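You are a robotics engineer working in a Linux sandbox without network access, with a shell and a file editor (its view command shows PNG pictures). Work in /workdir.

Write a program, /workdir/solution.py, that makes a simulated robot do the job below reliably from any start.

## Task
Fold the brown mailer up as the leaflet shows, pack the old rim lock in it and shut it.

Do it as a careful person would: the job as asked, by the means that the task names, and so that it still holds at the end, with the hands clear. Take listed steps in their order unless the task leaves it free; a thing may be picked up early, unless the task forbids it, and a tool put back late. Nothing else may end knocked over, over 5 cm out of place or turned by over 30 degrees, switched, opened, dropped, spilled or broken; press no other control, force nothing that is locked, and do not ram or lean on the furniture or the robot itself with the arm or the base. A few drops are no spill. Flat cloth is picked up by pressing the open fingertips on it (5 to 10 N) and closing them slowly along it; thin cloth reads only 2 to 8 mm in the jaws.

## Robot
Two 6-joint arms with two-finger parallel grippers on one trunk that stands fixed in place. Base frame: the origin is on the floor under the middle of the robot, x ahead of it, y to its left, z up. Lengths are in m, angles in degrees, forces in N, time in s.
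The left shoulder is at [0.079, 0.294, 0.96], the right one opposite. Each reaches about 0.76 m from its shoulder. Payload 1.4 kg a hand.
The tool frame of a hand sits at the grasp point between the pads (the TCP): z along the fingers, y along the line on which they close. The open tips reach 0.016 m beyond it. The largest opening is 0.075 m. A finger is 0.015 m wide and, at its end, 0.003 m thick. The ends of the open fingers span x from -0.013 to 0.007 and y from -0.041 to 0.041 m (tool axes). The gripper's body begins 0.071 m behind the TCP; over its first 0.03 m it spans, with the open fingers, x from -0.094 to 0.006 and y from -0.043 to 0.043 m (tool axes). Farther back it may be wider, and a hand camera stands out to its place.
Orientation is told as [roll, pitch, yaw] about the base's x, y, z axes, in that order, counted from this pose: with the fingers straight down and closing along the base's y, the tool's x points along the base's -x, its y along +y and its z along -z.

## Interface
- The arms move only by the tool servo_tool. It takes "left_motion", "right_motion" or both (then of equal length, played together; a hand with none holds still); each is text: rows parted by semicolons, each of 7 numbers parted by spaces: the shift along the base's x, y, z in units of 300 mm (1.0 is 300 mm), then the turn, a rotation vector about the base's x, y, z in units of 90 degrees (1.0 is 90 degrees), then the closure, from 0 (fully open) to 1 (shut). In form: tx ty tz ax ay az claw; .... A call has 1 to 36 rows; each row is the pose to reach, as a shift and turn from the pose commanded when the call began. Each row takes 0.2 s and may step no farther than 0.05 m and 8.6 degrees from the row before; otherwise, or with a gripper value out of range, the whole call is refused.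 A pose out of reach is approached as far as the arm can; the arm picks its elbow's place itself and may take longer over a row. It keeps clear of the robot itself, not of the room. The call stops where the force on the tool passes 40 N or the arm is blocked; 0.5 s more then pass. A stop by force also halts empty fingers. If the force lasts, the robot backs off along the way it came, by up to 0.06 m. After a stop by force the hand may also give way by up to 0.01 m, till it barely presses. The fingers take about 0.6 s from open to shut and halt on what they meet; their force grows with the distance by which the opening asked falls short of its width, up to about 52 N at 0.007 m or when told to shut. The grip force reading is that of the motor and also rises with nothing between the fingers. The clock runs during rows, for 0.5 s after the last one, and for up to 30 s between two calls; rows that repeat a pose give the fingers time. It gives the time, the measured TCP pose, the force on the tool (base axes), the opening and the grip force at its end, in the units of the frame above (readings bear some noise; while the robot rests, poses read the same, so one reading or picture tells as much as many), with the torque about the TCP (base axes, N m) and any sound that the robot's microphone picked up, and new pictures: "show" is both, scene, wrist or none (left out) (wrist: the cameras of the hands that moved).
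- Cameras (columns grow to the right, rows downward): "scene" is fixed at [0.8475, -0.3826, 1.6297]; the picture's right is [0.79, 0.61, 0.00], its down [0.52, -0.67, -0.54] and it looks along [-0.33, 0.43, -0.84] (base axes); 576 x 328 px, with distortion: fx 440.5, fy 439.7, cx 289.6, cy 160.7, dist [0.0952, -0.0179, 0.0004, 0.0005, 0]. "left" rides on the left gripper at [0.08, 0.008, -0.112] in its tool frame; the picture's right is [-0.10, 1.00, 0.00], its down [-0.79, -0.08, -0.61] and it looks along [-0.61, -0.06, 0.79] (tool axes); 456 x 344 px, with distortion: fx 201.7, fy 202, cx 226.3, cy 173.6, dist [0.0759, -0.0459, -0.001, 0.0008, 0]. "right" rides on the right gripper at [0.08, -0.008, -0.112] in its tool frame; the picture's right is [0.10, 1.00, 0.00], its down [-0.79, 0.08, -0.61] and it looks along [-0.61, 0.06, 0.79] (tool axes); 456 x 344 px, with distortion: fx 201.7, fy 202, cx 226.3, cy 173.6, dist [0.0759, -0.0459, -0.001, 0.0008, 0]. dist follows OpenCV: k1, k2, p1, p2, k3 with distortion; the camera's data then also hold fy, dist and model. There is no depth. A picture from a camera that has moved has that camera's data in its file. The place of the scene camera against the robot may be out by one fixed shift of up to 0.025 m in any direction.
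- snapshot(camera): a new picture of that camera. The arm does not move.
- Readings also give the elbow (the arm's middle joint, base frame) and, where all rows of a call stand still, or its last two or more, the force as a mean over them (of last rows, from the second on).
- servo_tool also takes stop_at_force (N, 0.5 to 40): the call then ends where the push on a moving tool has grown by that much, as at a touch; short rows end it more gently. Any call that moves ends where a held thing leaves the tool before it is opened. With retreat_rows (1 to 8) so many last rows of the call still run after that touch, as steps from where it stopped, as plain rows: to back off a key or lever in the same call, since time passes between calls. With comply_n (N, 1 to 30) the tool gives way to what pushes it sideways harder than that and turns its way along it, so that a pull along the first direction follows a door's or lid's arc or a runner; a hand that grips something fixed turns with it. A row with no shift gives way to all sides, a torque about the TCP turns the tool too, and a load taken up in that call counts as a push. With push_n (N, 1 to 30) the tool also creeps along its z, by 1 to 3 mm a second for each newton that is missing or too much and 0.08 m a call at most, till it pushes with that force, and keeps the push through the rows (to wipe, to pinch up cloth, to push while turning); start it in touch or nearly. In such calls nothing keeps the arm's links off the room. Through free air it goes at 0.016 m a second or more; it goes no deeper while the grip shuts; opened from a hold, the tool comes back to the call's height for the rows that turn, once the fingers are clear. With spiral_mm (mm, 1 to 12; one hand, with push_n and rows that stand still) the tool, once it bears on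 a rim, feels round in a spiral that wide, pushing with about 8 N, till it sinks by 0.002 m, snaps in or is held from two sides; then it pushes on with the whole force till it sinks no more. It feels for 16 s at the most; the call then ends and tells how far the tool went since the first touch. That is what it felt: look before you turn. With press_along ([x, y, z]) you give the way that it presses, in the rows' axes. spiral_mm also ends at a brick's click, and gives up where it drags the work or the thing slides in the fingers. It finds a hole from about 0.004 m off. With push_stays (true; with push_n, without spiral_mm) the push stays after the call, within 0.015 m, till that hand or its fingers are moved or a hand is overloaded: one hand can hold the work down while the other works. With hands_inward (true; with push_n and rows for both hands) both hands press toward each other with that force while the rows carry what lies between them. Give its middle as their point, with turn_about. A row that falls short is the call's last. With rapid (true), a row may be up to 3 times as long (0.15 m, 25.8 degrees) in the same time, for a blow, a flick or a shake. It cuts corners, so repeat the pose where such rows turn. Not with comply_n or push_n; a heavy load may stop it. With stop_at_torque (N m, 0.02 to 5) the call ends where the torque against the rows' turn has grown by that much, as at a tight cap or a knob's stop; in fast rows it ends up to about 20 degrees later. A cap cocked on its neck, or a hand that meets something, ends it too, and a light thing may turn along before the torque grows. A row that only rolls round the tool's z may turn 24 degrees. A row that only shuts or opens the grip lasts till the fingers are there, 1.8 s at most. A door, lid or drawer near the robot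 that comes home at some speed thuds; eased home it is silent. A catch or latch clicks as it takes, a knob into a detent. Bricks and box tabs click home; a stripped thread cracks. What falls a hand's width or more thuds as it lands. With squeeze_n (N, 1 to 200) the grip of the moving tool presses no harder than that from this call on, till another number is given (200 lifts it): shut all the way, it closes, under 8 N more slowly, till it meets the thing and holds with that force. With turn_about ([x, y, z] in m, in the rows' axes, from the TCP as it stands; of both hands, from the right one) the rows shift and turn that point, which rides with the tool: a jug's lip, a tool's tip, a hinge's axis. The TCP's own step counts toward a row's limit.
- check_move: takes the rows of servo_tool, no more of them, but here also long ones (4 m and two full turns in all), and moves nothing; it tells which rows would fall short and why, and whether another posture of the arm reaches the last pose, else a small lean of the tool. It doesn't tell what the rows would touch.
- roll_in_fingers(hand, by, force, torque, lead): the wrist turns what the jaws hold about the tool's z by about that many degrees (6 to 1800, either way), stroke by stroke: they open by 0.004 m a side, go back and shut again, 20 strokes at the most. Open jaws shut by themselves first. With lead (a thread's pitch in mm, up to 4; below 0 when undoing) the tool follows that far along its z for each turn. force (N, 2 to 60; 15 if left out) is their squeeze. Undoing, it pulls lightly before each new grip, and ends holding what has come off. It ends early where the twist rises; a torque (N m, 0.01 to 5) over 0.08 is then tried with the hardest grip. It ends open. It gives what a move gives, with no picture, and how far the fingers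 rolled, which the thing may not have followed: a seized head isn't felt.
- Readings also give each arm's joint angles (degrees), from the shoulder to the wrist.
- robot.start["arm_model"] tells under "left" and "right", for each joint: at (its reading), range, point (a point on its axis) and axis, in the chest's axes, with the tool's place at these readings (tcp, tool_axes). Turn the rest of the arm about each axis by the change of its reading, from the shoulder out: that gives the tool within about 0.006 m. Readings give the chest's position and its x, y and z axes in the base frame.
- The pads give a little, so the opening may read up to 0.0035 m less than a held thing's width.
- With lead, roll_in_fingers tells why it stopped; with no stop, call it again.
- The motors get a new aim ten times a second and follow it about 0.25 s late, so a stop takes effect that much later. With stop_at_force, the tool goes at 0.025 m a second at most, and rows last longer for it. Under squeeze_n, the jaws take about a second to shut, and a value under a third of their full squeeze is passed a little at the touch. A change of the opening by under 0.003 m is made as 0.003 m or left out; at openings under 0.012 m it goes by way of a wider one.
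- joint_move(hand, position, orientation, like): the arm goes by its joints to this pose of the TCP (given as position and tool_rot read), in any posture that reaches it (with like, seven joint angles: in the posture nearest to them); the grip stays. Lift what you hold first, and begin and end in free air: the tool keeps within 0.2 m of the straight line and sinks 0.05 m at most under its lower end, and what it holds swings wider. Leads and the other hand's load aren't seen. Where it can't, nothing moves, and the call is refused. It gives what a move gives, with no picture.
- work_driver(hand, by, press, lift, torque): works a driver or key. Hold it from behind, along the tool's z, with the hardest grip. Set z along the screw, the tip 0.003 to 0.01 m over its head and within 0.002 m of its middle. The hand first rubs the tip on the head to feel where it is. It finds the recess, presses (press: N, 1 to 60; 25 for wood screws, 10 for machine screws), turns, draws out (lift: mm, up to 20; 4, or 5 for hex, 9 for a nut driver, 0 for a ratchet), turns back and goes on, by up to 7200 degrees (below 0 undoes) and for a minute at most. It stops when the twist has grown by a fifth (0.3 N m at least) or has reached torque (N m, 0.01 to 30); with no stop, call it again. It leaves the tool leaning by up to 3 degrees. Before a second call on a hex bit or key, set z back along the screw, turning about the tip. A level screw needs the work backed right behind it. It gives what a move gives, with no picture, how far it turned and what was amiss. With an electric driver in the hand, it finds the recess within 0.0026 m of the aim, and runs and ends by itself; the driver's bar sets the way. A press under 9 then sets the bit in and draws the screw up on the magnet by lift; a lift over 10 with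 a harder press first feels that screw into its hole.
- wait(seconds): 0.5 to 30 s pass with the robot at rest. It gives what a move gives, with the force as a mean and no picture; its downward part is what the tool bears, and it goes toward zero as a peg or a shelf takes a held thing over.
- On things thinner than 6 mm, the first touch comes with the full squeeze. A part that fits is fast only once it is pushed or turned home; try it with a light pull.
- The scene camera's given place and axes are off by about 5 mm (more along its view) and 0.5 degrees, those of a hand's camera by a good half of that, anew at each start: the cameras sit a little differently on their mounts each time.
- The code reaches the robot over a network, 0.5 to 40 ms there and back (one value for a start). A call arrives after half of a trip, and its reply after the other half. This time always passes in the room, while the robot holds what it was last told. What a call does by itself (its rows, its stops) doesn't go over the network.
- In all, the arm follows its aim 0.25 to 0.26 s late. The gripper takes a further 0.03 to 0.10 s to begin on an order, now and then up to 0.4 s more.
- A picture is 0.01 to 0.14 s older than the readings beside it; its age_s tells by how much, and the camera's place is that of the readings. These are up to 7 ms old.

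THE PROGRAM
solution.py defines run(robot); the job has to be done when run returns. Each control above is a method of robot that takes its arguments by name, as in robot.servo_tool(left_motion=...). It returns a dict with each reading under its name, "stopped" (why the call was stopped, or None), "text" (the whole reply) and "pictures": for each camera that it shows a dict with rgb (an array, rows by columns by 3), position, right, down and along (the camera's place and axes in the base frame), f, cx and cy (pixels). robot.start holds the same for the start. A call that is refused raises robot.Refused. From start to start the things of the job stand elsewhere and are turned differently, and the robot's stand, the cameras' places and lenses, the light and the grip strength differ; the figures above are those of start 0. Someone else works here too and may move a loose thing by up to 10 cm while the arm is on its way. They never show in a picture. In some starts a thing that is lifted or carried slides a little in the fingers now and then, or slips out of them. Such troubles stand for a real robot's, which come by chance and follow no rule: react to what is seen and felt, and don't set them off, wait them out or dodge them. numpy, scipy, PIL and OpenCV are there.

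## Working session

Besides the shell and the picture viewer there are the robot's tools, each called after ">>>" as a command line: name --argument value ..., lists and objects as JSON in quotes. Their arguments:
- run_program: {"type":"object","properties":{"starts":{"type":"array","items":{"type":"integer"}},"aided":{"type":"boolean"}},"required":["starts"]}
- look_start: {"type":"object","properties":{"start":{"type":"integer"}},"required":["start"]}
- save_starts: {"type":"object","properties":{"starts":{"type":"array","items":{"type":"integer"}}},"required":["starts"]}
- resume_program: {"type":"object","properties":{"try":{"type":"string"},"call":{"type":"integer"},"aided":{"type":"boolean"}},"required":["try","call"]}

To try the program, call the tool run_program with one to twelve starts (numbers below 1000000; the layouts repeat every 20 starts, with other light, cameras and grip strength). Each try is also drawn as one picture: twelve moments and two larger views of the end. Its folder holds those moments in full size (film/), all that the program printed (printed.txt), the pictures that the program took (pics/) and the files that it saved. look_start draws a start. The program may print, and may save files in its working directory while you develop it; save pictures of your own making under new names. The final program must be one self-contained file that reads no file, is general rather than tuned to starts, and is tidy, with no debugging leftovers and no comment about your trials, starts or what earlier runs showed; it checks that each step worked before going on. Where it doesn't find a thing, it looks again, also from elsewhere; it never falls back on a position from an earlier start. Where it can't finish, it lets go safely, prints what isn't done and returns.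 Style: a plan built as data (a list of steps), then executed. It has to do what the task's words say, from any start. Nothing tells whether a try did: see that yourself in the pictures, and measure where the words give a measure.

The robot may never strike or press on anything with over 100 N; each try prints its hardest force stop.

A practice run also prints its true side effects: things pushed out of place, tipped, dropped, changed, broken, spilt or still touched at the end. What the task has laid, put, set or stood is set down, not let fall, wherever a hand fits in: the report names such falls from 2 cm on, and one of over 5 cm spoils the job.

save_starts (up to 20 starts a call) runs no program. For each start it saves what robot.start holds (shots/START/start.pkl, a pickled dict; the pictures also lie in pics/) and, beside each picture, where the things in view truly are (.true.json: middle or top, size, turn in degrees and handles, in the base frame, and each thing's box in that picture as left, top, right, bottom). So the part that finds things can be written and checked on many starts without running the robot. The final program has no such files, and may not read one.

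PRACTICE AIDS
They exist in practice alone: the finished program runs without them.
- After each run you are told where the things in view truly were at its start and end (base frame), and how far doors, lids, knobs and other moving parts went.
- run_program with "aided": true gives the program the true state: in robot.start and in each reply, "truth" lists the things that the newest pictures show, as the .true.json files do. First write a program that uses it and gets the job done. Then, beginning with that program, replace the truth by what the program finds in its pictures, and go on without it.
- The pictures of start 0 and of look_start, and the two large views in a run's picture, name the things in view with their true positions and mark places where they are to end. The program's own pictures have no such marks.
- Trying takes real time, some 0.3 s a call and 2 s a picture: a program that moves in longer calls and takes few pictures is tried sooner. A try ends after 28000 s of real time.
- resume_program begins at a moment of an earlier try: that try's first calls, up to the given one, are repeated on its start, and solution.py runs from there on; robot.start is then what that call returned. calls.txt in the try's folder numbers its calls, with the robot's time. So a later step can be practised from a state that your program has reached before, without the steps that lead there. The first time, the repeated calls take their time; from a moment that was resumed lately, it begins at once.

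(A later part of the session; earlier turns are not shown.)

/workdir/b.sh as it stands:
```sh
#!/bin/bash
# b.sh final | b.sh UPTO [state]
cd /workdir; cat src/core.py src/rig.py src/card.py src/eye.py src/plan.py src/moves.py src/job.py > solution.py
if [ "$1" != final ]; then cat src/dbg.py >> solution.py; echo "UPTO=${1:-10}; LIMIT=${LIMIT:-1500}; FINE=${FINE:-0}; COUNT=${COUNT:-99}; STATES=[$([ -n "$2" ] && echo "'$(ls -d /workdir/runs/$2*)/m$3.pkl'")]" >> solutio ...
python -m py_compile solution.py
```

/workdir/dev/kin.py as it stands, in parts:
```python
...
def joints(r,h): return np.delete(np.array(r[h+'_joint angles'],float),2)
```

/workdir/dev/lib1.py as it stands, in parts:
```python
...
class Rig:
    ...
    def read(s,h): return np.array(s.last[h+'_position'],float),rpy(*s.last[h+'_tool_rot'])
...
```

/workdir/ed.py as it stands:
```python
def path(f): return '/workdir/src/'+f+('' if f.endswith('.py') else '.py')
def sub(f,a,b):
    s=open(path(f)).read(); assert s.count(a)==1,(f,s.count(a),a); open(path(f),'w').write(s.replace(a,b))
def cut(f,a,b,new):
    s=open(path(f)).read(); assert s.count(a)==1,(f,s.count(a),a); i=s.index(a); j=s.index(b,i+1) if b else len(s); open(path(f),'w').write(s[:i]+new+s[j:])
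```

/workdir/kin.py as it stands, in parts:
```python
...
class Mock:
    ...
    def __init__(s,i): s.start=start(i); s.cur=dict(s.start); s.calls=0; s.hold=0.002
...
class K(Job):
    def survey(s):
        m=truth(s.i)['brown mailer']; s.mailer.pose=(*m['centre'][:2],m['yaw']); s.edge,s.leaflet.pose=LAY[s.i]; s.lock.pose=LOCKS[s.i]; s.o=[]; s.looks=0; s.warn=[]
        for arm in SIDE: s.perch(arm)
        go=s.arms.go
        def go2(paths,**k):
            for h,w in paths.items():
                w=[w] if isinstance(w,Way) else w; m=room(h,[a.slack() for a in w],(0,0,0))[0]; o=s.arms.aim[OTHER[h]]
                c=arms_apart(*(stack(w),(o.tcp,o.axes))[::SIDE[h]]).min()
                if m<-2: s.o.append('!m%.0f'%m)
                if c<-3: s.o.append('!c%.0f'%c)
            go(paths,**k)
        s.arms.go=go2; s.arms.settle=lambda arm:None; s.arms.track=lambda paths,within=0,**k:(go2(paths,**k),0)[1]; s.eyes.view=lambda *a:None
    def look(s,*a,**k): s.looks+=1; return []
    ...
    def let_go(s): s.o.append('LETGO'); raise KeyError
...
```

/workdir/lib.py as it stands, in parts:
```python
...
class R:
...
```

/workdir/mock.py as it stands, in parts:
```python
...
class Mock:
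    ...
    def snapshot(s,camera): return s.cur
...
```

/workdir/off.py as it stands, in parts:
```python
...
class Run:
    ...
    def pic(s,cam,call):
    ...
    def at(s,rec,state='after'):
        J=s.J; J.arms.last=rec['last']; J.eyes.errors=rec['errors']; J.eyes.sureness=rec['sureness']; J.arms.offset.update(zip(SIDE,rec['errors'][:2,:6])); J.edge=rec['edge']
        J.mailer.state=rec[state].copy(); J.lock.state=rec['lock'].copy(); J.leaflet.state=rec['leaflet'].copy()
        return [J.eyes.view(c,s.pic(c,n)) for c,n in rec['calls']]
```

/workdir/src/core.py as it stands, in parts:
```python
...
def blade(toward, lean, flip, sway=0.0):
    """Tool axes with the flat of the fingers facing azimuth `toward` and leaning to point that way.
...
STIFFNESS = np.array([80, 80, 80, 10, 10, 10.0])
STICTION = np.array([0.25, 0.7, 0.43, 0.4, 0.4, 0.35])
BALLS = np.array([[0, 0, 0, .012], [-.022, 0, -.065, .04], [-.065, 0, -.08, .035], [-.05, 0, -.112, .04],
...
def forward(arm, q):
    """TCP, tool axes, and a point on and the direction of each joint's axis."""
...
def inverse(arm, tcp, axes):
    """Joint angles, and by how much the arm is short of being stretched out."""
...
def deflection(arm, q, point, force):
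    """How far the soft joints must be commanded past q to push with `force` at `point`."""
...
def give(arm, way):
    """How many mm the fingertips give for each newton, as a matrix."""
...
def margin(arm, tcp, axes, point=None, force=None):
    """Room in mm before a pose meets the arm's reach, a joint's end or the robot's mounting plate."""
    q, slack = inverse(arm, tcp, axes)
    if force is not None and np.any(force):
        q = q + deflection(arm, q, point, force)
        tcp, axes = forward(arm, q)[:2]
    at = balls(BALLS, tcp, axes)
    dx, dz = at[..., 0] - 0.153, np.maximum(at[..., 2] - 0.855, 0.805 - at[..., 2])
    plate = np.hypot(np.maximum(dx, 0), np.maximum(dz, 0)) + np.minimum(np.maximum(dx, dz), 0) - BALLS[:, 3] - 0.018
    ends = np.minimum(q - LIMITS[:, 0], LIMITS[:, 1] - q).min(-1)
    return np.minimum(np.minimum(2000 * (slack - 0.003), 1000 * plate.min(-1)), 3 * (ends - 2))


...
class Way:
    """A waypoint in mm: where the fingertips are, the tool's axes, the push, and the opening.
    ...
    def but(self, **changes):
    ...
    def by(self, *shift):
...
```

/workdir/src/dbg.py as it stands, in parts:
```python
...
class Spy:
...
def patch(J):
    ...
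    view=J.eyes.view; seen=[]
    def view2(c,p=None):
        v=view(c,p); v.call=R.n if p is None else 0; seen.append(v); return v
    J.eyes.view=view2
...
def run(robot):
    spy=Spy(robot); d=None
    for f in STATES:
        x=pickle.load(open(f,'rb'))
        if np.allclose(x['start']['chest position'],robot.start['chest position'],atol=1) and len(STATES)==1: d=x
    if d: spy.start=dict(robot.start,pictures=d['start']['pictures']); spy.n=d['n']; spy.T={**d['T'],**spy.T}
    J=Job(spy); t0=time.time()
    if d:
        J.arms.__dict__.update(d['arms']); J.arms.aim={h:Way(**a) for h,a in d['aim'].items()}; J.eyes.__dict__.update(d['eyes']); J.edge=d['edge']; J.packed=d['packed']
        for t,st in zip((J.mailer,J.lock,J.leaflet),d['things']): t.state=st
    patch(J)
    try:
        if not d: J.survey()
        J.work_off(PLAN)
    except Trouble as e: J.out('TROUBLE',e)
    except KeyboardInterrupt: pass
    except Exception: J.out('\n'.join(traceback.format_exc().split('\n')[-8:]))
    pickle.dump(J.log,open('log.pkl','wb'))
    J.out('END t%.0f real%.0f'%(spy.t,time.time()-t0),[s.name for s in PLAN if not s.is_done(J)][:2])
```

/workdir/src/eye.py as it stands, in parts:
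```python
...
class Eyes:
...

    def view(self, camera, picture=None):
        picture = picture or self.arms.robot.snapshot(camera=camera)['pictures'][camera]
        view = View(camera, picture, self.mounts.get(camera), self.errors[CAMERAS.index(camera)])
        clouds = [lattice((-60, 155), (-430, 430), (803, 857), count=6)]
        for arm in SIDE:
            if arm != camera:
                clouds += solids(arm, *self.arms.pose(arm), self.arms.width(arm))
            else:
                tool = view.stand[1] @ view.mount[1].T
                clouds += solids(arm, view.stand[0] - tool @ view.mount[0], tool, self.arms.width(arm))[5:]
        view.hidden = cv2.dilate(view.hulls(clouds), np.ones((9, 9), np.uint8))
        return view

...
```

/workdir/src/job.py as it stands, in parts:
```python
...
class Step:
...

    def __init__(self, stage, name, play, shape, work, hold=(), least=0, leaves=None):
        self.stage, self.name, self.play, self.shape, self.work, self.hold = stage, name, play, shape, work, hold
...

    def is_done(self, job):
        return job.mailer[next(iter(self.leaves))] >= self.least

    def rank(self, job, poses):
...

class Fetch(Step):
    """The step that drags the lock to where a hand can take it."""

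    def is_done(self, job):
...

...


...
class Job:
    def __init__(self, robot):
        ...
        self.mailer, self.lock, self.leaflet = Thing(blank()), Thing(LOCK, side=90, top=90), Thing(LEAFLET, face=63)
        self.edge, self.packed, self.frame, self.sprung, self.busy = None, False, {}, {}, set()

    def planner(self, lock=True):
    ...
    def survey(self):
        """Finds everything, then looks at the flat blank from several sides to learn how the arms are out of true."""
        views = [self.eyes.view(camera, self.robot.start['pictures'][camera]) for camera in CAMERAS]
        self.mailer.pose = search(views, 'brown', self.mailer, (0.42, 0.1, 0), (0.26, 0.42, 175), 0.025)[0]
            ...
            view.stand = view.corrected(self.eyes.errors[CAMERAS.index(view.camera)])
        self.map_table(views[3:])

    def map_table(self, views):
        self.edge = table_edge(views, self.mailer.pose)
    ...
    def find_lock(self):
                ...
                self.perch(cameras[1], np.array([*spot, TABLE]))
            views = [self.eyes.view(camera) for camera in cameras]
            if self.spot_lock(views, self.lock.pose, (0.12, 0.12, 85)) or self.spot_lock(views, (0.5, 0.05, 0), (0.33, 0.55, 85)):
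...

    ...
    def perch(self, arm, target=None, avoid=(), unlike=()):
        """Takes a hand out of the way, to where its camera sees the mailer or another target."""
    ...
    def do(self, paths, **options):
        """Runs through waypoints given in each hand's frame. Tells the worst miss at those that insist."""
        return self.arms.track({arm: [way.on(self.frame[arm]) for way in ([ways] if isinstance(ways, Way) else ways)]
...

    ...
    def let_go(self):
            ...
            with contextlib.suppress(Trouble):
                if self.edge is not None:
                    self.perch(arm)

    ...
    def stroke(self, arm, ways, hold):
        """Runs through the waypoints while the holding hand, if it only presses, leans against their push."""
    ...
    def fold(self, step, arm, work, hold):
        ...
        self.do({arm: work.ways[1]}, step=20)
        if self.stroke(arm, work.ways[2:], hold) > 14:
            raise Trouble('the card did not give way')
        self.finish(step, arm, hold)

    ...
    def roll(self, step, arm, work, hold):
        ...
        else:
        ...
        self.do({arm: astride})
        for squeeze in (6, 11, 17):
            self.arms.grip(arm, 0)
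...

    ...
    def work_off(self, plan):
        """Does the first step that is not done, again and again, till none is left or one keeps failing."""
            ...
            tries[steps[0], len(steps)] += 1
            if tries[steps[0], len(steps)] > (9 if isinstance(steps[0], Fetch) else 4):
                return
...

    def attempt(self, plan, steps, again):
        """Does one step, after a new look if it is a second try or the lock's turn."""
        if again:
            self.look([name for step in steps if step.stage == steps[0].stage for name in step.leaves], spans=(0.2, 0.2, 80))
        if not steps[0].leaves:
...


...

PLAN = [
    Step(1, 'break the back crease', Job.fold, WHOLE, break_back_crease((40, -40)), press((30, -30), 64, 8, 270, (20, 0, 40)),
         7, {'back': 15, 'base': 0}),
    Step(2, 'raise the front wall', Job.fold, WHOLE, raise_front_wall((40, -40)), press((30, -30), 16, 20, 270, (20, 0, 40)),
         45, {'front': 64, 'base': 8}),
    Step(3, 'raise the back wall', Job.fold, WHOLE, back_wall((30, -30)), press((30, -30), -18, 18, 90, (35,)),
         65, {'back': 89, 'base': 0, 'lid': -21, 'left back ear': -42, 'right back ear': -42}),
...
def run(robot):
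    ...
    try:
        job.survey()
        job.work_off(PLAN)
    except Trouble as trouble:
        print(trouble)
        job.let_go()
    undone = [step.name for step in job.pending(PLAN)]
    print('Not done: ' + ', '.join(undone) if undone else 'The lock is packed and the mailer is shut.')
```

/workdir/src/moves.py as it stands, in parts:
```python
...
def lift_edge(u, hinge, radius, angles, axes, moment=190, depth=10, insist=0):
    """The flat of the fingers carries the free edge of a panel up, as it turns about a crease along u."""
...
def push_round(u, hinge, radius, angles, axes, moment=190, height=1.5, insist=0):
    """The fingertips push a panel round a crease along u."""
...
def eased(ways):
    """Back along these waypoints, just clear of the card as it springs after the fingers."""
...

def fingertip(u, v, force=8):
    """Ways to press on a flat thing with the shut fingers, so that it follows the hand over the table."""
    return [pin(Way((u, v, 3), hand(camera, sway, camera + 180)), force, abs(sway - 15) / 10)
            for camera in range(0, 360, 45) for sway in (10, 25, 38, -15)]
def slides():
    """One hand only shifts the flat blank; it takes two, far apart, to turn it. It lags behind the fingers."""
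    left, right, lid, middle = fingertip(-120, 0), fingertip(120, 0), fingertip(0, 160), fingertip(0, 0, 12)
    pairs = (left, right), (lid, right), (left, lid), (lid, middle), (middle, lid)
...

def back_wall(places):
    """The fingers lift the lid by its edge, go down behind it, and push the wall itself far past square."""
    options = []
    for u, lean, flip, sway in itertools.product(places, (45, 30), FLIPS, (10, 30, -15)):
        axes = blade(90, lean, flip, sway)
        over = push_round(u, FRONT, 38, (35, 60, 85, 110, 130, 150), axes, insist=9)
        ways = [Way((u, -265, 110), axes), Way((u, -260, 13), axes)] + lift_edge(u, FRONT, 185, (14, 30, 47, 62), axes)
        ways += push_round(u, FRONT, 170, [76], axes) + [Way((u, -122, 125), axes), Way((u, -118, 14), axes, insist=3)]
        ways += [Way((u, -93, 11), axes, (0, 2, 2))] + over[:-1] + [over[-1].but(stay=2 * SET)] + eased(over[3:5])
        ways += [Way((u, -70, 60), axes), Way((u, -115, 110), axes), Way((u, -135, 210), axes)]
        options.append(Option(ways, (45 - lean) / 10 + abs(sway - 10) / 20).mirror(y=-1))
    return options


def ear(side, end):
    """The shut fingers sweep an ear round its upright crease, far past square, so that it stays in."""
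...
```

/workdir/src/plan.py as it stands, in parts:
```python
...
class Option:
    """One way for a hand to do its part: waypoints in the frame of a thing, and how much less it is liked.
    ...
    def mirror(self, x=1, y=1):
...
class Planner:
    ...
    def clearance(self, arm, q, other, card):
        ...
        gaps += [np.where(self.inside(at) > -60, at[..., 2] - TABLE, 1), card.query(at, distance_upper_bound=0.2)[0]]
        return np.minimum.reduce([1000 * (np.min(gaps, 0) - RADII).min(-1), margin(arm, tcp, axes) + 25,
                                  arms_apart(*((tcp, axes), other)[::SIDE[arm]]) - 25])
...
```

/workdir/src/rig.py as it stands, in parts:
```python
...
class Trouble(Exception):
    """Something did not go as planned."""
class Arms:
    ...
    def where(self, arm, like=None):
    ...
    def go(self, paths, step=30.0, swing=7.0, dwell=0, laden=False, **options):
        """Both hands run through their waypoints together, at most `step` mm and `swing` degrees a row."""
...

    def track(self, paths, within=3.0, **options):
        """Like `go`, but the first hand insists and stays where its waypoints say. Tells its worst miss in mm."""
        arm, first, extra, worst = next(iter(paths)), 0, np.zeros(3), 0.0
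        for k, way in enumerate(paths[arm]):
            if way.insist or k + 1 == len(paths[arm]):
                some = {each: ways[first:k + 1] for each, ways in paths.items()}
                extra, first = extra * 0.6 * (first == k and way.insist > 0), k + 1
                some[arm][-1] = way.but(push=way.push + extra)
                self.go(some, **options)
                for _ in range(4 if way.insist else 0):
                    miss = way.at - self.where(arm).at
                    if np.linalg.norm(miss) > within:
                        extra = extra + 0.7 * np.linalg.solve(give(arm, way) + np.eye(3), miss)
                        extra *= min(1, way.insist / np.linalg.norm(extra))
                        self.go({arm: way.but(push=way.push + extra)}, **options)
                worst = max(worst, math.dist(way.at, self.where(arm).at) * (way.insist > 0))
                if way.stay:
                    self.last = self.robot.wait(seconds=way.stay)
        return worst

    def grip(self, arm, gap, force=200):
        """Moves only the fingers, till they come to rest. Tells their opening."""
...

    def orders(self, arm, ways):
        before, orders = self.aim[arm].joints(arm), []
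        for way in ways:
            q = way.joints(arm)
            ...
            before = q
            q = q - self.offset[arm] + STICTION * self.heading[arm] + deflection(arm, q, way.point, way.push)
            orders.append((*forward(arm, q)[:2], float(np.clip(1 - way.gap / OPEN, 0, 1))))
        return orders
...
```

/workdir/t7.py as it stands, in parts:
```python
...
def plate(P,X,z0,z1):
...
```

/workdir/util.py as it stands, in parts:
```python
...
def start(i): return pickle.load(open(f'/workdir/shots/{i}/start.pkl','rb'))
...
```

```bash
cd /workdir; cat > /tmp/p.py <<'EOF'
from ed import *
sub('core',"""STICTION = np""","""LEAD = 0.1
STICTION = np""")
sub('core','''    """Room in mm before a pose meets the arm's reach, a joint's end or the robot's mounting plate."""
    q, slack = inverse(arm, tcp, axes)
    if force is not None and np.any(force):
        q = q + deflection(arm, q, point, force)
        tcp, axes = forward(arm, q)[:2]
''','''    """Room in mm before a pose meets the arm's reach or strength, a joint's end or the robot's mounting plate."""
    q, slack = inverse(arm, tcp, axes)
    if force is not None and np.any(force):
        q, real = q + deflection(arm, q, point, force), forward(arm, q)[0]
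        tcp, axes = forward(arm, q)[:2]
        slack = np.minimum(slack, (LEAD + 0.028 - np.linalg.norm(tcp - real, axis=-1)) / 2)
''')
sub('rig','''            q = q - self.offset[arm] + STICTION * self.heading[arm] + deflection(arm, q, way.point, way.push)
''','''            bend = deflection(arm, q, way.point, way.push)
            bend *= LEAD / max(math.dist(forward(arm, q + bend)[0], way.tcp), LEAD)
            q = q - self.offset[arm] + STICTION * self.heading[arm] + bend
''')
sub('rig','''    def orders(self, arm, ways):
''','''    def orders(self, arm, ways):
        """The poses to command. A hand counts as blocked if it trails them by much more than LEAD."""
''')
cut('rig','''    def track(self''','''    def grip(''','''    def track(self, paths, within=3.0, **options):
        """Like `go`, but the first hand insists and stays where its waypoints say. Tells its last miss in mm."""
        arm, first, extra, miss = next(iter(paths)), 0, np.zeros(3), np.zeros(3)
        for k, way in enumerate(paths[arm]):
            if way.insist or k + 1 == len(paths[arm]):
                some = {each: ways[first:k + 1] for each, ways in paths.items()}
                extra, first = extra * 0.6 * (first == k and way.insist > 0), k + 1
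                some[arm][-1] = way.but(push=way.push + extra)
                self.go(some, **options)
                for _ in range(4 if way.insist else 0):
                    miss = way.at - self.where(arm).at
                    if np.linalg.norm(miss) > within:
                        extra = extra + 0.7 * np.linalg.solve(give(arm, way) + np.eye(3), miss)
                        extra *= min(1, way.insist / np.linalg.norm(extra))
                        self.go({arm: way.but(push=way.push + extra)}, **options)
                if way.stay:
                    self.go({arm: self.aim[arm]}, dwell=round(5 * way.stay))
        return np.linalg.norm(miss)

''')
sub('plan',"margin(arm, tcp, axes) + 25,","3 * margin(arm, tcp, axes) + 6,")
cut('moves','def back_wall(','def ear(','''def back_wall(places):
    """The fingers first swing the lid up by its edge, then come in low behind it and push the wall far past square."""
    options = []
    for u, lean, flip, sway in itertools.product(places, (45, 30), FLIPS, (10, 30, -15)):
        axes = blade(90, lean, flip, sway)
        low, up = Way((u, -260, 13), axes), push_round(u, FRONT, 165, (78, 95, 112), axes)
        over = push_round(u, FRONT, 38, (65, 90, 112, 132, 150, 166), axes, insist=13)
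        ways = [low.by(0, -5, 97), low, *lift_edge(u, FRONT, 185, (14, 30, 47, 62), axes), *up, *eased(up[:2])]
        ways += [low.by(0, 70, 110), low.by(0, 45, 0), low.by(0, 160, 3), *over[:-1], over[-1].but(stay=2 * SET)]
        ways += [*eased(over[2:5]), Way((u, -70, 60), axes), Way((u, -115, 110), axes), Way((u, -135, 210), axes)]
        options.append(Option(ways, (45 - lean) / 10 + abs(sway - 10) / 20).mirror(y=-1))
    return options


''')
sub('moves','fingertip(0, 0, 12)','fingertip(0, 0)')
sub('moves','def fingertip(u, v, force=8):','def fingertip(u, v):')
sub('moves','camera + 180)), force, abs','camera + 180)), 8, abs')
sub('job','16, 20, 270','16, 18, 270')
sub('job','-18, 18, 90','-18, 14, 90')
sub('job','(6, 11, 17)','(6, 9, 12)')
sub('job',"Tells the worst miss at those that insist.","Tells the miss at the last one that insists.")
sub('job','''        if self.stroke(arm, work.ways[2:], hold) > 14:
            raise Trouble('the card did not give way')
''','''        miss = self.stroke(arm, work.ways[2:], hold)
        if miss > 22:
            raise Trouble('the card did not give way')
        self.repeat[step] = miss > 9 and step not in self.repeat
''')
sub('job',">= self.least\n",">= self.least and not job.repeat.get(self)\n")
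sub('job','''class Fetch(Step):''','''class Survey(Step):
    """The step that finds everything."""

    def is_done(self, job):
        return job.surveyed


class Fetch(Step):''')
sub('job','''        self.edge, self.packed, self.frame, self.sprung, self.busy = None, False, {}, {}, set()
''','''        self.edge, self.surveyed, self.packed = np.array([1.0, 0, 0]), False, False
        self.frame, self.sprung, self.repeat, self.busy = {}, {}, {}, set()
''')
sub('job',"self.eyes.view(camera, self.robot.start['pictures'][camera]) for","self.eyes.view(camera) for")
sub('job','''        self.map_table(views[3:])
''','''        self.map_table(views[3:])
        self.surveyed = True
''')
sub('job','''                if self.edge is not None:
                    self.perch(arm)''','''                self.perch(arm, unlike=[self.arms.aim[arm].joints(arm)][self.surveyed:])''')
sub('job','''        if again:
            self.look([name''','''        if not self.surveyed:
            return self.survey()
        if again:
            self.look([name''')
sub('job','''PLAN = [
''','''PLAN = [
    Survey(0, 'find the mailer, the lock and the leaflet'),
''')
sub('job',"def __init__(self, stage, name, play, shape, work, hold=()","def __init__(self, stage, name, play=None, shape=None, work=(), hold=()")
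sub('job','''    try:
        job.survey()
        job.work_off(PLAN)
    except Trouble as trouble:
        print(trouble)
        job.let_go()
''','''    job.work_off(PLAN)
''')
sub('job',"(9 if isinstance(steps[0], Fetch) else 4)","(9 if isinstance(steps[0], Fetch) else 5)")
sub('eye','''    def view(self, camera, picture=None):
        picture = picture or self.arms.robot.snapshot(camera=camera)['pictures'][camera]
''','''    def view(self, camera):
        picture = self.arms.robot.snapshot(camera=camera)['pictures'][camera]
''')
sub('dbg',"""    def view2(c,p=None):
        v=view(c,p); v.call=R.n if p is None else 0;""","""    def view2(c):
        v=view(c); v.call=R.n;""")
sub('dbg',"        if not d: J.survey()\n","")
sub('dbg',"J.packed=d['packed']","J.packed=d['packed']; J.surveyed=True")
EOF
PYTHONPATH=. python /tmp/p.py
sed -i 's/s.looks=0; s.warn=\[\]/s.looks=0; s.warn=[]; s.surveyed=True/' kin.py
python - <<'EOF'
s=open('/workdir/off.py').read()
s=s.replace("return [J.eyes.view(c,s.pic(c,n)) for c,n in rec['calls']]","""vs=[]
        for c,n in rec['calls']:
            J.arms.robot.snapshot=lambda camera:{'pictures':{c:s.pic(c,n)}}; vs.append(J.eyes.view(c))
        return vs""")
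open('/workdir/off.py','w').write(s)
EOF
cat kall.sh; time bash kall.sh 2>&1 | cut -c1-250
```

```text
export OMP_NUM_THREADS=1 OPENBLAS_NUM_THREADS=1; python kin.py 0 1 2 3 4 5 6 7 8 9 > /tmp/k0.txt 2>&1 & python kin.py 10 11 12 13 14 15 16 17 18 19 > /tmp/k1.txt 2>&1; wait; cat /tmp/k0.txt /tmp/k1.txt | sed 's/calls.*//'
0 [lr4 42 -2 -38] !c-12 1r20 2r20 3l20 [l12 42 21 -83] 4r25 4r25 4l25 4l25 5r25 5l25 6r25 6r25 [l6 35 16 -98] 7l21 8r25 8l19 9r25 10r25 | t531 cpu35 
1 [l4 34 22 -9] !c-4 !c-4 !c-6 !c-5 1r25 2r25 3l13 [l11 41 24 -84] 4r25 4r25 4l23 4l23 5r25 5l13 [l17 34 29 96] 7l25 8r15 [l13 31 37 -129] 8r25 9l14 10l25 | t502 cpu24 
2 [lr7 31 19 -7] !c-15 1r10 2r9 3l13 [l10 38 24 -82] 4r25 4r25 4l16 4l14 [l3 41 19 -82] 5l23 5r16 [l16 36 22 83] 7l25 8r22 8l24 [l7 36 24 -7] 9l25 10l25 | t535 cpu34 
3 [lr2 38 -1 -39] [l6 33 -11 -39] !c-10 1r25 2r25 3l16 [r13 46 1 -84] 4r25 4l24 4r22 4l22 5r25 5l25 7r14 [l7 38 9 -99] 8l25 8r17 9r25 10r25 | t554 cpu44 
4 [lr2 31 9 -25] !c-39 [lr2 31 8 -43] !c-20 [l6 29 -4 -43] [l4 34 -10 -43] 1r24 2r22 [r9 34 -0 2] 3l25 [l16 41 -13 -88] 4l25 4r25 4l25 4r20 5r25 5l25 [l13 36 12 -103] 7r25 8l25 8r14 9r25 10r25 | t588 cpu62 
5 [l8 31 -5 -9] 1r24 2r23 3l25 [r13 31 -0 126] 4r25 4r21 [r19 43 10 -84] 4r25 4r25 5r25 5l25 7r25 8r25 [l3 38 10 -99] 8l25 9r25 10r25 | t522 cpu47 
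6 [l4 39 1 -20] !c-21 1r25 2r25 3l25 [l8 44 4 -95] 4l25 4l25 4r25 4r18 5l25 5r25 7r15 [l4 39 9 -95] 8l25 8r25 9r25 10r25 | t489 cpu26 
7 [lr4 32 4 -57] [lr4 32 -3 -49] [lr3 32 -8 -34] !c-4 1r25 2r25 3l16 [r28 39 -11 116] 4r25 4l20 4r15 [r5 39 -6 71] 4l25 [l22 39 2 -94] 5l24 [l4 39 -6 -79] !c-12 5r25 [l10 34 12 -64] 7r25 8r25 [l6 34 7 -124] 8l25 9r25 10r22 | t647 cpu60 
8 [lr1 26 28 -25] !m-8 !m-8 !m-8 [lr7 33 22 0] 1r25 2r24 3l11 [l11 38 26 -86] 4l25 4r21 4r17 4l15 5r11 !m-4 !m-19 5l9 [l12 35 28 64] 7l25 8r16 [l15 43 33 -146] 8r25 9l25 10l25 | t540 cpu38 
9 [l4 35 24 46] [lr2 35 22 29] [lr2 35 21 11] [lr3 35 16 -4] !c-28 1r25 2r25 3l25 [l12 40 21 -94] 4r25 4l25 4r25 4l25 5l25 5r18 !m-16 [r5 32 19 -109] 7l25 8r25 8l25 9r25 10r25 | t573 cpu32 
10 [lr3 34 3 -16] [l4 30 -6 -16] [lr2 30 -8 -31] !c-28 1r21 2r21 3l11 [r15 42 -13 -91] 4l25 4r25 4l25 4r19 5l25 5r25 [l10 32 -1 -106] 7r25 8l16 [l3 32 -1 -61] 8r25 9l25 10l25 | t572 cpu73 
11 [lr3 41 -5 -34] [l2 41 -10 -34] 1r25 2r25 3l25 [l12 43 8 -94] 4l25 4l25 4r25 4r22 5l25 5r25 6r25 6r25 [l7 36 15 -109] 7r25 8l25 8r17 9r25 10r25 | t554 cpu44 
break the back crease: no place to work within reach
12 [lr3 28 10 -22] !c-4 [lr2 28 10 -40] !c-22 LETGO | t56 cpu36 
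13 [lr2 47 18 -87] [lr2 47 17 -69] [lr5 42 12 -54] [l2 37 12 -54] 1r25 2r24 [r13 47 17 -159] 3r25 4r17 4r16 [l8 42 20 -84] 4l25 4l23 5r25 5l25 7r25 8r25 [l11 42 15 51] 8r25 9r25 10r25 | t578 cpu79 
14 [l5 35 10 -24] [l2 35 5 -24] 1r23 2r22 3l25 [l9 45 5 -99] 4l25 4l25 4r25 4r15 5l25 5r23 [r11 35 20 -114] 7l25 8r25 8l25 9r25 10r25 | t502 cpu32 
15 [l6 33 17 -14] 1r25 2r25 3l14 [l11 40 20 -89] 4r25 4l25 4r25 4l25 5r23 5l14 [l16 35 25 91] 7l24 8r23 8l17 [l5 35 25 166] 9l25 10l25 | t527 cpu29 
16 [lr6 34 6 -47] !c-33 1r9 [lr3 31 4 -32] 2r25 3l23 [l12 44 1 -92] 4l25 4r25 4l25 4r21 5l25 5r25 [l9 36 14 -107] 7r25 8l25 8r14 9r25 10r25 | t543 cpu32 
17 [lr2 32 13 -15] [lr2 32 12 3] [l1 31 9 3] 1r9 2r9 3l17 [l15 38 24 -87] 4l25 4r25 4r25 4l21 5l22 5r13 7r25 8r25 [l5 38 17 -117] 8l25 9r25 10r25 | t520 cpu50 
18 [lr5 34 -4 -58] !c-39 [lr1 34 -4 -43] [lr2 34 -5 -25] !c-5 [lr3 34 -10 -40] 1r22 2r19 3l14 [r11 41 -12 -85] 4r25 4l21 4r19 4l18 5r25 5l19 [l11 41 8 -70] 7r25 8r25 [l7 34 5 -115] 8l25 9r25 10r25 | t595 cpu48 
19 [l7 36 -9 -44] [l1 36 -12 -44] 1r24 2r24 3l19 [l6 43 -12 -89] 4l25 4l25 4r25 4r20 5r25 5l25 [r18 31 18 -104] 7r25 8r15 8l14 9r25 10r14 | t508 cpu33 
real	7m36.383s
user	14m1.018s
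sys	0m10.677s
```

```bash
cd /workdir; LIMIT=1100 ./b.sh 10
```

```text
(no output)
```

>>> run_program --starts '[3,9,0,2]' --aided true

```text
start 3: the program ran to its end; ended at 1039 s after 654 calls; force stops 0; side effects: none; picture: runs/072_start3/film.png
truly, at the start (base frame, m): brown mailer middle [0.392, -0.008, 0.741], turned -16.0 degrees; old rim lock middle [0.588, -0.172, 0.75], turned 35.0 degrees; brown mailer inside top [0.393, -0.004, 0.743], turned -16.0 degrees; brown mailer front wall middle [0.373, -0.078, 0.741], turned to 0.0 degrees (shut 90.0, open 0.0); brown mailer left back ear middle [0.31, 0.09, 0.741], turned to 0.0 degrees (shut 90.0, open 0.0); brown mailer left inner wall middle [0.232, 0.037, 0.741], turned to 0.0 degrees (shut 90.0, open 0.0); brown mailer left wall top middle [0.258, 0.03, 0.741], turned to -0.0 degrees (shut 90.0, open 0.0); brown mailer left outer wall middle [0.284, 0.023, 0.741], turned to -0.0 degrees (shut 90.0, open 0.0); brown mailer left front ear middle [0.271, -0.048, 0.741], turned to -0.0 degrees (shut 90.0, open 0.0); brown mailer right front ear middle [0.475, -0.106, 0.741], turned to -0.0 degrees (shut 90.0, open 0.0); brown mailer left lid wing middle [0.341, 0.159, 0.741], turned to 0.0 degrees (shut 90.0, open 0.0); brown mailer back wall middle [0.412, 0.063, 0.741], turned to -0.0 degrees (shut 90.0, open 0.0); brown mailer lid middle [0.432, 0.132, 0.741], turned to -0.0 degrees (shut 90.0, open 0.0); brown mailer right outer wall middle [0.501, -0.038, 0.741], turned to -0.0 degrees (shut 90.0, open 0.0); brown mailer right wall top middle [0.527, -0.045, 0.741], turned to 0.0 degrees (shut 90.0, open 0.0); brown mailer tuck flap middle [0.45, 0.198, 0.741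], turned to -0.0 degrees (shut 90.0, open 0.0)
truly, at the end (base frame, m): brown mailer middle [0.474, -0.132, 0.741], turned -91.0 degrees; old rim lock middle [0.591, -0.17, 0.75], turned 35.0 degrees; brown mailer inside top [0.478, -0.132, 0.743], turned -91.0 degrees; brown mailer left inner wall middle [0.476, -0.033, 0.798], turned to 69.3 degrees (shut 90.0, open 0.0); brown mailer left front ear middle [0.433, -0.044, 0.772], turned to 83.7 degrees (shut 90.0, open 0.0); brown mailer left wall top middle [0.477, -0.013, 0.783], turned to 28.6 degrees (shut 90.0, open 0.0); brown mailer left lid wing middle [0.548, -0.04, 0.835], turned to 0.1 degrees (shut 90.0, open 0.0); brown mailer tuck flap middle [0.566, -0.134, 0.899], turned to 1.1 degrees (shut 90.0, open 0.0); brown mailer left outer wall middle [0.476, -0.029, 0.761], turned to 52.1 degrees (shut 90.0, open 0.0); brown mailer lid middle [0.545, -0.134, 0.835], turned to -9.8 degrees (shut 90.0, open 0.0); brown mailer front wall middle [0.412, -0.13, 0.762], turned to 60.0 degrees (shut 90.0, open 0.0); brown mailer left back ear middle [0.508, -0.047, 0.767], turned to 87.9 degrees (shut 90.0, open 0.0); brown mailer right lid wing middle [0.544, -0.228, 0.835], turned to -1.2 degrees (shut 90.0, open 0.0); brown mailer back wall middle [0.527, -0.133, 0.765], turned to 81.5 degrees (shut 90.0, open 0.0); brown mailer right front ear middle [0.429, -0.216, 0.772], turned to 89.8 degrees (shut 90.0, open 0.0); brown mailer right inner wall middle [0.469, -0.298, 0.743], turned to 0.3 degrees (shut 90.0, open 0.0)
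truly, parts that move: brown mailer front wall turns from 90 (shut) to 0 (open) degrees: 0 at the start, 0 to 106.8 on the way, 60 at the end; brown mailer left back ear turns from 90 (shut) to 0 (open) degrees: 0 at the start, -28.6 to 149.1 on the way, 87.9 at the end; brown mailer left inner wall turns from 90 (shut) to 0 (open) degrees: 0 at the start, -0.2 to 123.2 on the way, 69.3 at the end; brown mailer left wall top turns from 90 (shut) to 0 (open) degrees: -0 at the start, -0 to 71.7 on the way, 28.6 at the end; brown mailer left outer wall turns from 90 (shut) to 0 (open) degrees: -0 at the start, -0 to 90.7 on the way, 52.1 at the end; brown mailer left front ear turns from 90 (shut) to 0 (open) degrees: -0 at the start, -0 to 146.3 on the way, 83.7 at the end; brown mailer right front ear turns from 90 (shut) to 0 (open) degrees: -0 at the start, -1.8 to 156.7 on the way, 89.8 at the end; brown mailer left lid wing turns from 90 (shut) to 0 (open) degrees: 0 at the start, 0 to 0.1 on the way, 0.1 at the end

start 9: the program ran to its end; ended at 1128 s after 797 calls; force stops 0; side effects: none; picture: runs/072_start9/film.png
truly, at the start (base frame, m): brown mailer middle [0.371, 0.319, 0.741], turned 46.0 degrees; old rim lock middle [0.599, 0.306, 0.75], turned 164.0 degrees; brown mailer inside top [0.368, 0.322, 0.743], turned 46.0 degrees; brown mailer left back ear middle [0.245, 0.294, 0.741], turned to 0.0 degrees (shut 90.0, open 0.0); brown mailer left outer wall middle [0.292, 0.239, 0.741], turned to -0.0 degrees (shut 90.0, open 0.0); brown mailer left lid wing middle [0.2, 0.354, 0.741], turned to 0.0 degrees (shut 90.0, open 0.0); brown mailer left wall top middle [0.273, 0.219, 0.741], turned to -0.0 degrees (shut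 90.0, open 0.0); brown mailer back wall middle [0.318, 0.37, 0.741], turned to -0.0 degrees (shut 90.0, open 0.0); brown mailer left inner wall middle [0.254, 0.2, 0.741], turned to 0.0 degrees (shut 90.0, open 0.0); brown mailer lid middle [0.267, 0.421, 0.741], turned to -0.0 degrees (shut 90.0, open 0.0); brown mailer left front ear middle [0.348, 0.193, 0.741], turned to -0.0 degrees (shut 90.0, open 0.0); brown mailer tuck flap middle [0.218, 0.468, 0.741], turned to -0.0 degrees (shut 90.0, open 0.0); brown mailer front wall middle [0.423, 0.268, 0.741], turned to 0.0 degrees (shut 90.0, open 0.0); brown mailer right back ear middle [0.393, 0.445, 0.741], turned to 0.0 degrees (shut 90.0, open 0.0); brown mailer right lid wing middle [0.332, 0.489, 0.741], turned to 0.0 degrees (shut 90.0, open 0.0); brown mailer right outer wall middle [0.449, 0.399, 0.741], turned to -0.0 degrees (shut 90.0, open 0.0)
truly, at the end (base frame, m): old rim lock middle [0.321, 0.19, 0.753], turned 70.0 degrees; brown mailer right wall top middle [0.305, 0.102, 0.79], turned to 88.8 degrees (shut 90.0, open 0.0); brown mailer left wall top middle [0.368, 0.26, 0.789], turned to 93.9 degrees (shut 90.0, open 0.0); brown mailer right lid wing middle [0.305, 0.11, 0.78], turned to 88.4 degrees (shut 90.0, open 0.0); brown mailer left lid wing middle [0.363, 0.254, 0.78], turned to 89.4 degrees (shut 90.0, open 0.0); brown mailer right outer wall middle [0.303, 0.099, 0.766], turned to 89.4 degrees (shut 90.0, open 0.0); brown mailer left outer wall middle [0.369, 0.264, 0.766], turned to 89.4 degrees (shut 90.0, open 0.0); brown mailer right inner wall middle [0.306, 0.106, 0.766], turned to 90.4 degrees (shut 90.0, open 0.0); brown mailer left inner wall middle [0.367, 0.257, 0.766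], turned to 85.2 degrees (shut 90.0, open 0.0); brown mailer lid middle [0.338, 0.181, 0.797], turned to 79.9 degrees (shut 90.0, open 0.0); brown mailer tuck flap middle [0.293, 0.198, 0.784], turned to 97.6 degrees (shut 90.0, open 0.0); brown mailer front wall middle [0.29, 0.2, 0.765], turned to 89.3 degrees (shut 90.0, open 0.0); brown mailer back wall middle [0.382, 0.163, 0.766], turned to 90.9 degrees (shut 90.0, open 0.0); mailer leaflet middle [0.241, 0.647, 0.873], turned -1.0 degrees
truly, parts that move: brown mailer left back ear turns from 90 (shut) to 0 (open) degrees: 0 at the start, -74.6 to 154.7 on the way, 89.4 at the end; brown mailer left outer wall turns from 90 (shut) to 0 (open) degrees: -0 at the start, -0 to 90.1 on the way, 89.4 at the end; brown mailer left lid wing turns from 90 (shut) to 0 (open) degrees: 0 at the start, 0 to 152 on the way, 89.4 at the end; brown mailer left wall top turns from 90 (shut) to 0 (open) degrees: -0 at the start, -3.7 to 95.6 on the way, 93.9 at the end; brown mailer back wall turns from 90 (shut) to 0 (open) degrees: -0 at the start, -0 to 159.4 on the way, 90.9 at the end; brown mailer left inner wall turns from 90 (shut) to 0 (open) degrees: 0 at the start, -1 to 112.1 on the way, 85.2 at the end; brown mailer lid turns from 90 (shut) to 0 (open) degrees: -0 at the start, -37.7 to 80.1 on the way, 79.9 at the end; brown mailer left front ear turns from 90 (shut) to 0 (open) degrees: -0 at the start, -0 to 153.1 on the way, 89.4 at the end
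break the back crease: stopped in row 6 (right hand): the arm was blocked (hand on something outside); the commanded pose is now the measured one
break the back crease: stopped in row 11 (right hand): the arm was blocked (hand on something outside); the commanded pose is now the measured one
shut the lid: the lid did not follow
shut the lid: the lid did not follow
shut the lid: the lid did not follow
shut the lid: the lid did not follow

start 0: the program ran to its end; ended at 878 s after 590 calls; force stops 0; side effects: none; picture: runs/072_start0/film.png
truly, at the start (base frame, m): brown mailer middle [0.443, 0.029, 0.741], turned -53.0 degrees; old rim lock middle [0.684, -0.074, 0.75], turned -79.0 degrees; brown mailer inside top [0.447, 0.031, 0.743], turned -53.0 degrees; brown mailer left inner wall middle [0.344, 0.162, 0.741], turned to 0.0 degrees (shut 90.0, open 0.0); brown mailer left wall top middle [0.36, 0.14, 0.741], turned to -0.0 degrees (shut 90.0, open 0.0); brown mailer left outer wall middle [0.376, 0.119, 0.741], turned to -0.0 degrees (shut 90.0, open 0.0); brown mailer left back ear middle [0.438, 0.157, 0.741], turned to 0.0 degrees (shut 90.0, open 0.0); brown mailer left front ear middle [0.322, 0.07, 0.741], turned to -0.0 degrees (shut 90.0, open 0.0); brown mailer left lid wing middle [0.504, 0.192, 0.741], turned to 0.0 degrees (shut 90.0, open 0.0); brown mailer back wall middle [0.502, 0.073, 0.741], turned to -0.0 degrees (shut 90.0, open 0.0); brown mailer front wall middle [0.385, -0.015, 0.741], turned to 0.0 degrees (shut 90.0, open 0.0); brown mailer lid middle [0.56, 0.116, 0.741], turned to -0.0 degrees (shut 90.0, open 0.0); brown mailer tuck flap middle [0.615, 0.156, 0.741], turned to -0.0 degrees (shut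 90.0, open 0.0); brown mailer right back ear middle [0.565, -0.013, 0.741], turned to 0.0 degrees (shut 90.0, open 0.0); brown mailer right outer wall middle [0.511, -0.062, 0.741], turned to -0.0 degrees (shut 90.0, open 0.0); brown mailer right front ear middle [0.449, -0.1, 0.741], turned to -0.0 degrees (shut 90.0, open 0.0)
truly, at the end (base frame, m): brown mailer middle [0.402, 0.295, 0.741], turned -65.0 degrees; old rim lock middle [0.66, 0.04, 0.75], turned -80.0 degrees; brown mailer inside top [0.405, 0.297, 0.743], turned -65.0 degrees; mailer leaflet middle [0.769, 0.282, 0.873], turned -31.0 degrees; brown mailer tuck flap middle [0.48, 0.331, 0.9], turned to -0.8 degrees (shut 90.0, open 0.0); brown mailer right lid wing middle [0.5, 0.237, 0.836], turned to 0.0 degrees (shut 90.0, open 0.0); brown mailer right wall top middle [0.437, 0.218, 0.789], turned to 91.5 degrees (shut 90.0, open 0.0); brown mailer front wall middle [0.357, 0.275, 0.765], turned to 89.9 degrees (shut 90.0, open 0.0); brown mailer right outer wall middle [0.439, 0.215, 0.766], turned to 89.4 degrees (shut 90.0, open 0.0); brown mailer lid middle [0.461, 0.322, 0.835], turned to -17.5 degrees (shut 90.0, open 0.0); brown mailer left wall top middle [0.366, 0.373, 0.789], turned to 91.2 degrees (shut 90.0, open 0.0); brown mailer left inner wall middle [0.368, 0.369, 0.766], turned to 88.0 degrees (shut 90.0, open 0.0); brown mailer back wall middle [0.447, 0.316, 0.766], turned to 89.5 degrees (shut 90.0, open 0.0); brown mailer left lid wing middle [0.422, 0.408, 0.836], turned to 0.1 degrees (shut 90.0, open 0.0)
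truly, parts that move: brown mailer left inner wall turns from 90 (shut) to 0 (open) degrees: 0 at the start, 0 to 111.1 on the way, 88 at the end; brown mailer left wall top turns from 90 (shut) to 0 (open) degrees: -0 at the start, -0 to 98.4 on the way, 91.2 at the end; brown mailer left outer wall turns from 90 (shut) to 0 (open) degrees: -0 at the start, -0 to 90.3 on the way, 89.4 at the end; brown mailer left back ear turns from 90 (shut) to 0 (open) degrees: 0 at the start, -68.1 to 141.3 on the way, 89.4 at the end; brown mailer left front ear turns from 90 (shut) to 0 (open) degrees: -0 at the start, -0 to 155 on the way, 89.4 at the end; brown mailer left lid wing turns from 90 (shut) to 0 (open) degrees: 0 at the start, 0 to 0.1 on the way, 0.1 at the end; brown mailer back wall turns from 90 (shut) to 0 (open) degrees: -0 at the start, -0 to 157.4 on the way, 89.5 at the end; brown mailer front wall turns from 90 (shut) to 0 (open) degrees: 0 at the start, -0.2 to 114.5 on the way, 89.9 at the end
bring the lock within reach: stopped in row 6 (right hand): the arm was blocked (hand on something outside); the commanded pose is now the measured one
bring the lock within reach: a pose was out of reach
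bring the lock within reach: a pose was out of reach
bring the lock within reach: a pose was out of reach
bring the lock within reach: a pose was out of reach
bring the lock within reach: a pose was out of reach
bring the lock within reach: a pose was out of reach
bring the lock within reach: a pose was out of reach
bring the lock within reach: a pose was out of reach

start 2: the program ran to its end; ended at 991 s after 643 calls; force stops 0; side effects: none; picture: runs/072_start2/film.png
truly, at the start (base frame, m): brown mailer middle [0.259, 0.288, 0.741], turned -19.0 degrees; old rim lock middle [0.532, 0.282, 0.75], turned 160.0 degrees; brown mailer inside top [0.261, 0.291, 0.743], turned -19.0 degrees; brown mailer lid middle [0.308, 0.425, 0.741], turned to -0.0 degrees (shut 90.0, open 0.0); brown mailer back wall middle [0.284, 0.357, 0.741], turned to -0.0 degrees (shut 90.0, open 0.0); brown mailer left lid wing middle [0.219, 0.457, 0.741], turned to 0.0 degrees (shut 90.0, open 0.0); brown mailer left back ear middle [0.183, 0.391, 0.741], turned to 0.0 degrees (shut 90.0, open 0.0); brown mailer right front ear middle [0.335, 0.184, 0.741], turned to -0.0 degrees (shut 90.0, open 0.0); brown mailer tuck flap middle [0.331, 0.489, 0.741], turned to -0.0 degrees (shut 90.0, open 0.0); brown mailer front wall middle [0.235, 0.219, 0.741], turned to 0.0 degrees (shut 90.0, open 0.0); brown mailer right lid wing middle [0.397, 0.394, 0.741], turned to 0.0 degrees (shut 90.0, open 0.0); mailer leaflet middle [0.258, 0.642, 0.873], turned -6.0 degrees; brown mailer left outer wall middle [0.153, 0.325, 0.741], turned to -0.0 degrees (shut 90.0, open 0.0); brown mailer right back ear middle [0.383, 0.32, 0.741], turned to 0.0 degrees (shut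 90.0, open 0.0); brown mailer left wall top middle [0.127, 0.334, 0.741], turned to -0.0 degrees (shut 90.0, open 0.0); brown mailer left inner wall middle [0.102, 0.343, 0.741], turned to 0.0 degrees (shut 90.0, open 0.0)
truly, at the end (base frame, m): brown mailer inside top [0.353, 0.244, 0.743], turned 163.0 degrees; brown mailer right wall top middle [0.273, 0.273, 0.789], turned to 93.7 degrees (shut 90.0, open 0.0); brown mailer lid middle [0.354, 0.247, 0.787], turned to 91.3 degrees (shut 90.0, open 0.0); brown mailer right lid wing middle [0.282, 0.27, 0.77], turned to 92.8 degrees (shut 90.0, open 0.0); brown mailer right inner wall middle [0.277, 0.272, 0.766], turned to 85.5 degrees (shut 90.0, open 0.0); brown mailer right outer wall middle [0.27, 0.274, 0.766], turned to 89.4 degrees (shut 90.0, open 0.0); brown mailer front wall middle [0.369, 0.295, 0.765], turned to 89.0 degrees (shut 90.0, open 0.0); brown mailer back wall middle [0.34, 0.201, 0.766], turned to 91.5 degrees (shut 90.0, open 0.0); brown mailer left wall top middle [0.436, 0.222, 0.789], turned to 89.3 degrees (shut 90.0, open 0.0); brown mailer left lid wing middle [0.428, 0.224, 0.77], turned to 88.6 degrees (shut 90.0, open 0.0); brown mailer left inner wall middle [0.432, 0.223, 0.766], turned to 89.8 degrees (shut 90.0, open 0.0); brown mailer left outer wall middle [0.439, 0.221, 0.766], turned to 89.4 degrees (shut 90.0, open 0.0); mailer leaflet middle [0.258, 0.642, 0.873], turned -6.0 degrees
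truly, parts that move: brown mailer lid turns from 90 (shut) to 0 (open) degrees: -0 at the start, -43.2 to 91.3 on the way, 91.3 at the end; brown mailer back wall turns from 90 (shut) to 0 (open) degrees: -0 at the start, -0 to 158.5 on the way, 91.5 at the end; brown mailer left lid wing turns from 90 (shut) to 0 (open) degrees: 0 at the start, 0 to 150.6 on the way, 88.6 at the end; brown mailer left back ear turns from 90 (shut) to 0 (open) degrees: 0 at the start, -71.6 to 151.2 on the way, 89.4 at the end; brown mailer right front ear turns from 90 (shut) to 0 (open) degrees: -0 at the start, -1 to 140.4 on the way, 89.4 at the end; brown mailer tuck flap turns from 90 (shut) to 0 (open) degrees: -0 at the start, -0.7 to 125.7 on the way, 88.2 at the end; brown mailer front wall turns from 90 (shut) to 0 (open) degrees: 0 at the start, 0 to 106.9 on the way, 89 at the end; brown mailer right lid wing turns from 90 (shut) to 0 (open) degrees: 0 at the start, -1.5 to 157.2 on the way, 92.8 at the end
find the mailer, the lock and the leaflet: a pose was out of reach
pack the lock: stopped in row 5 (left hand): the held thing left the tool; the commanded pose is now the measured one
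```

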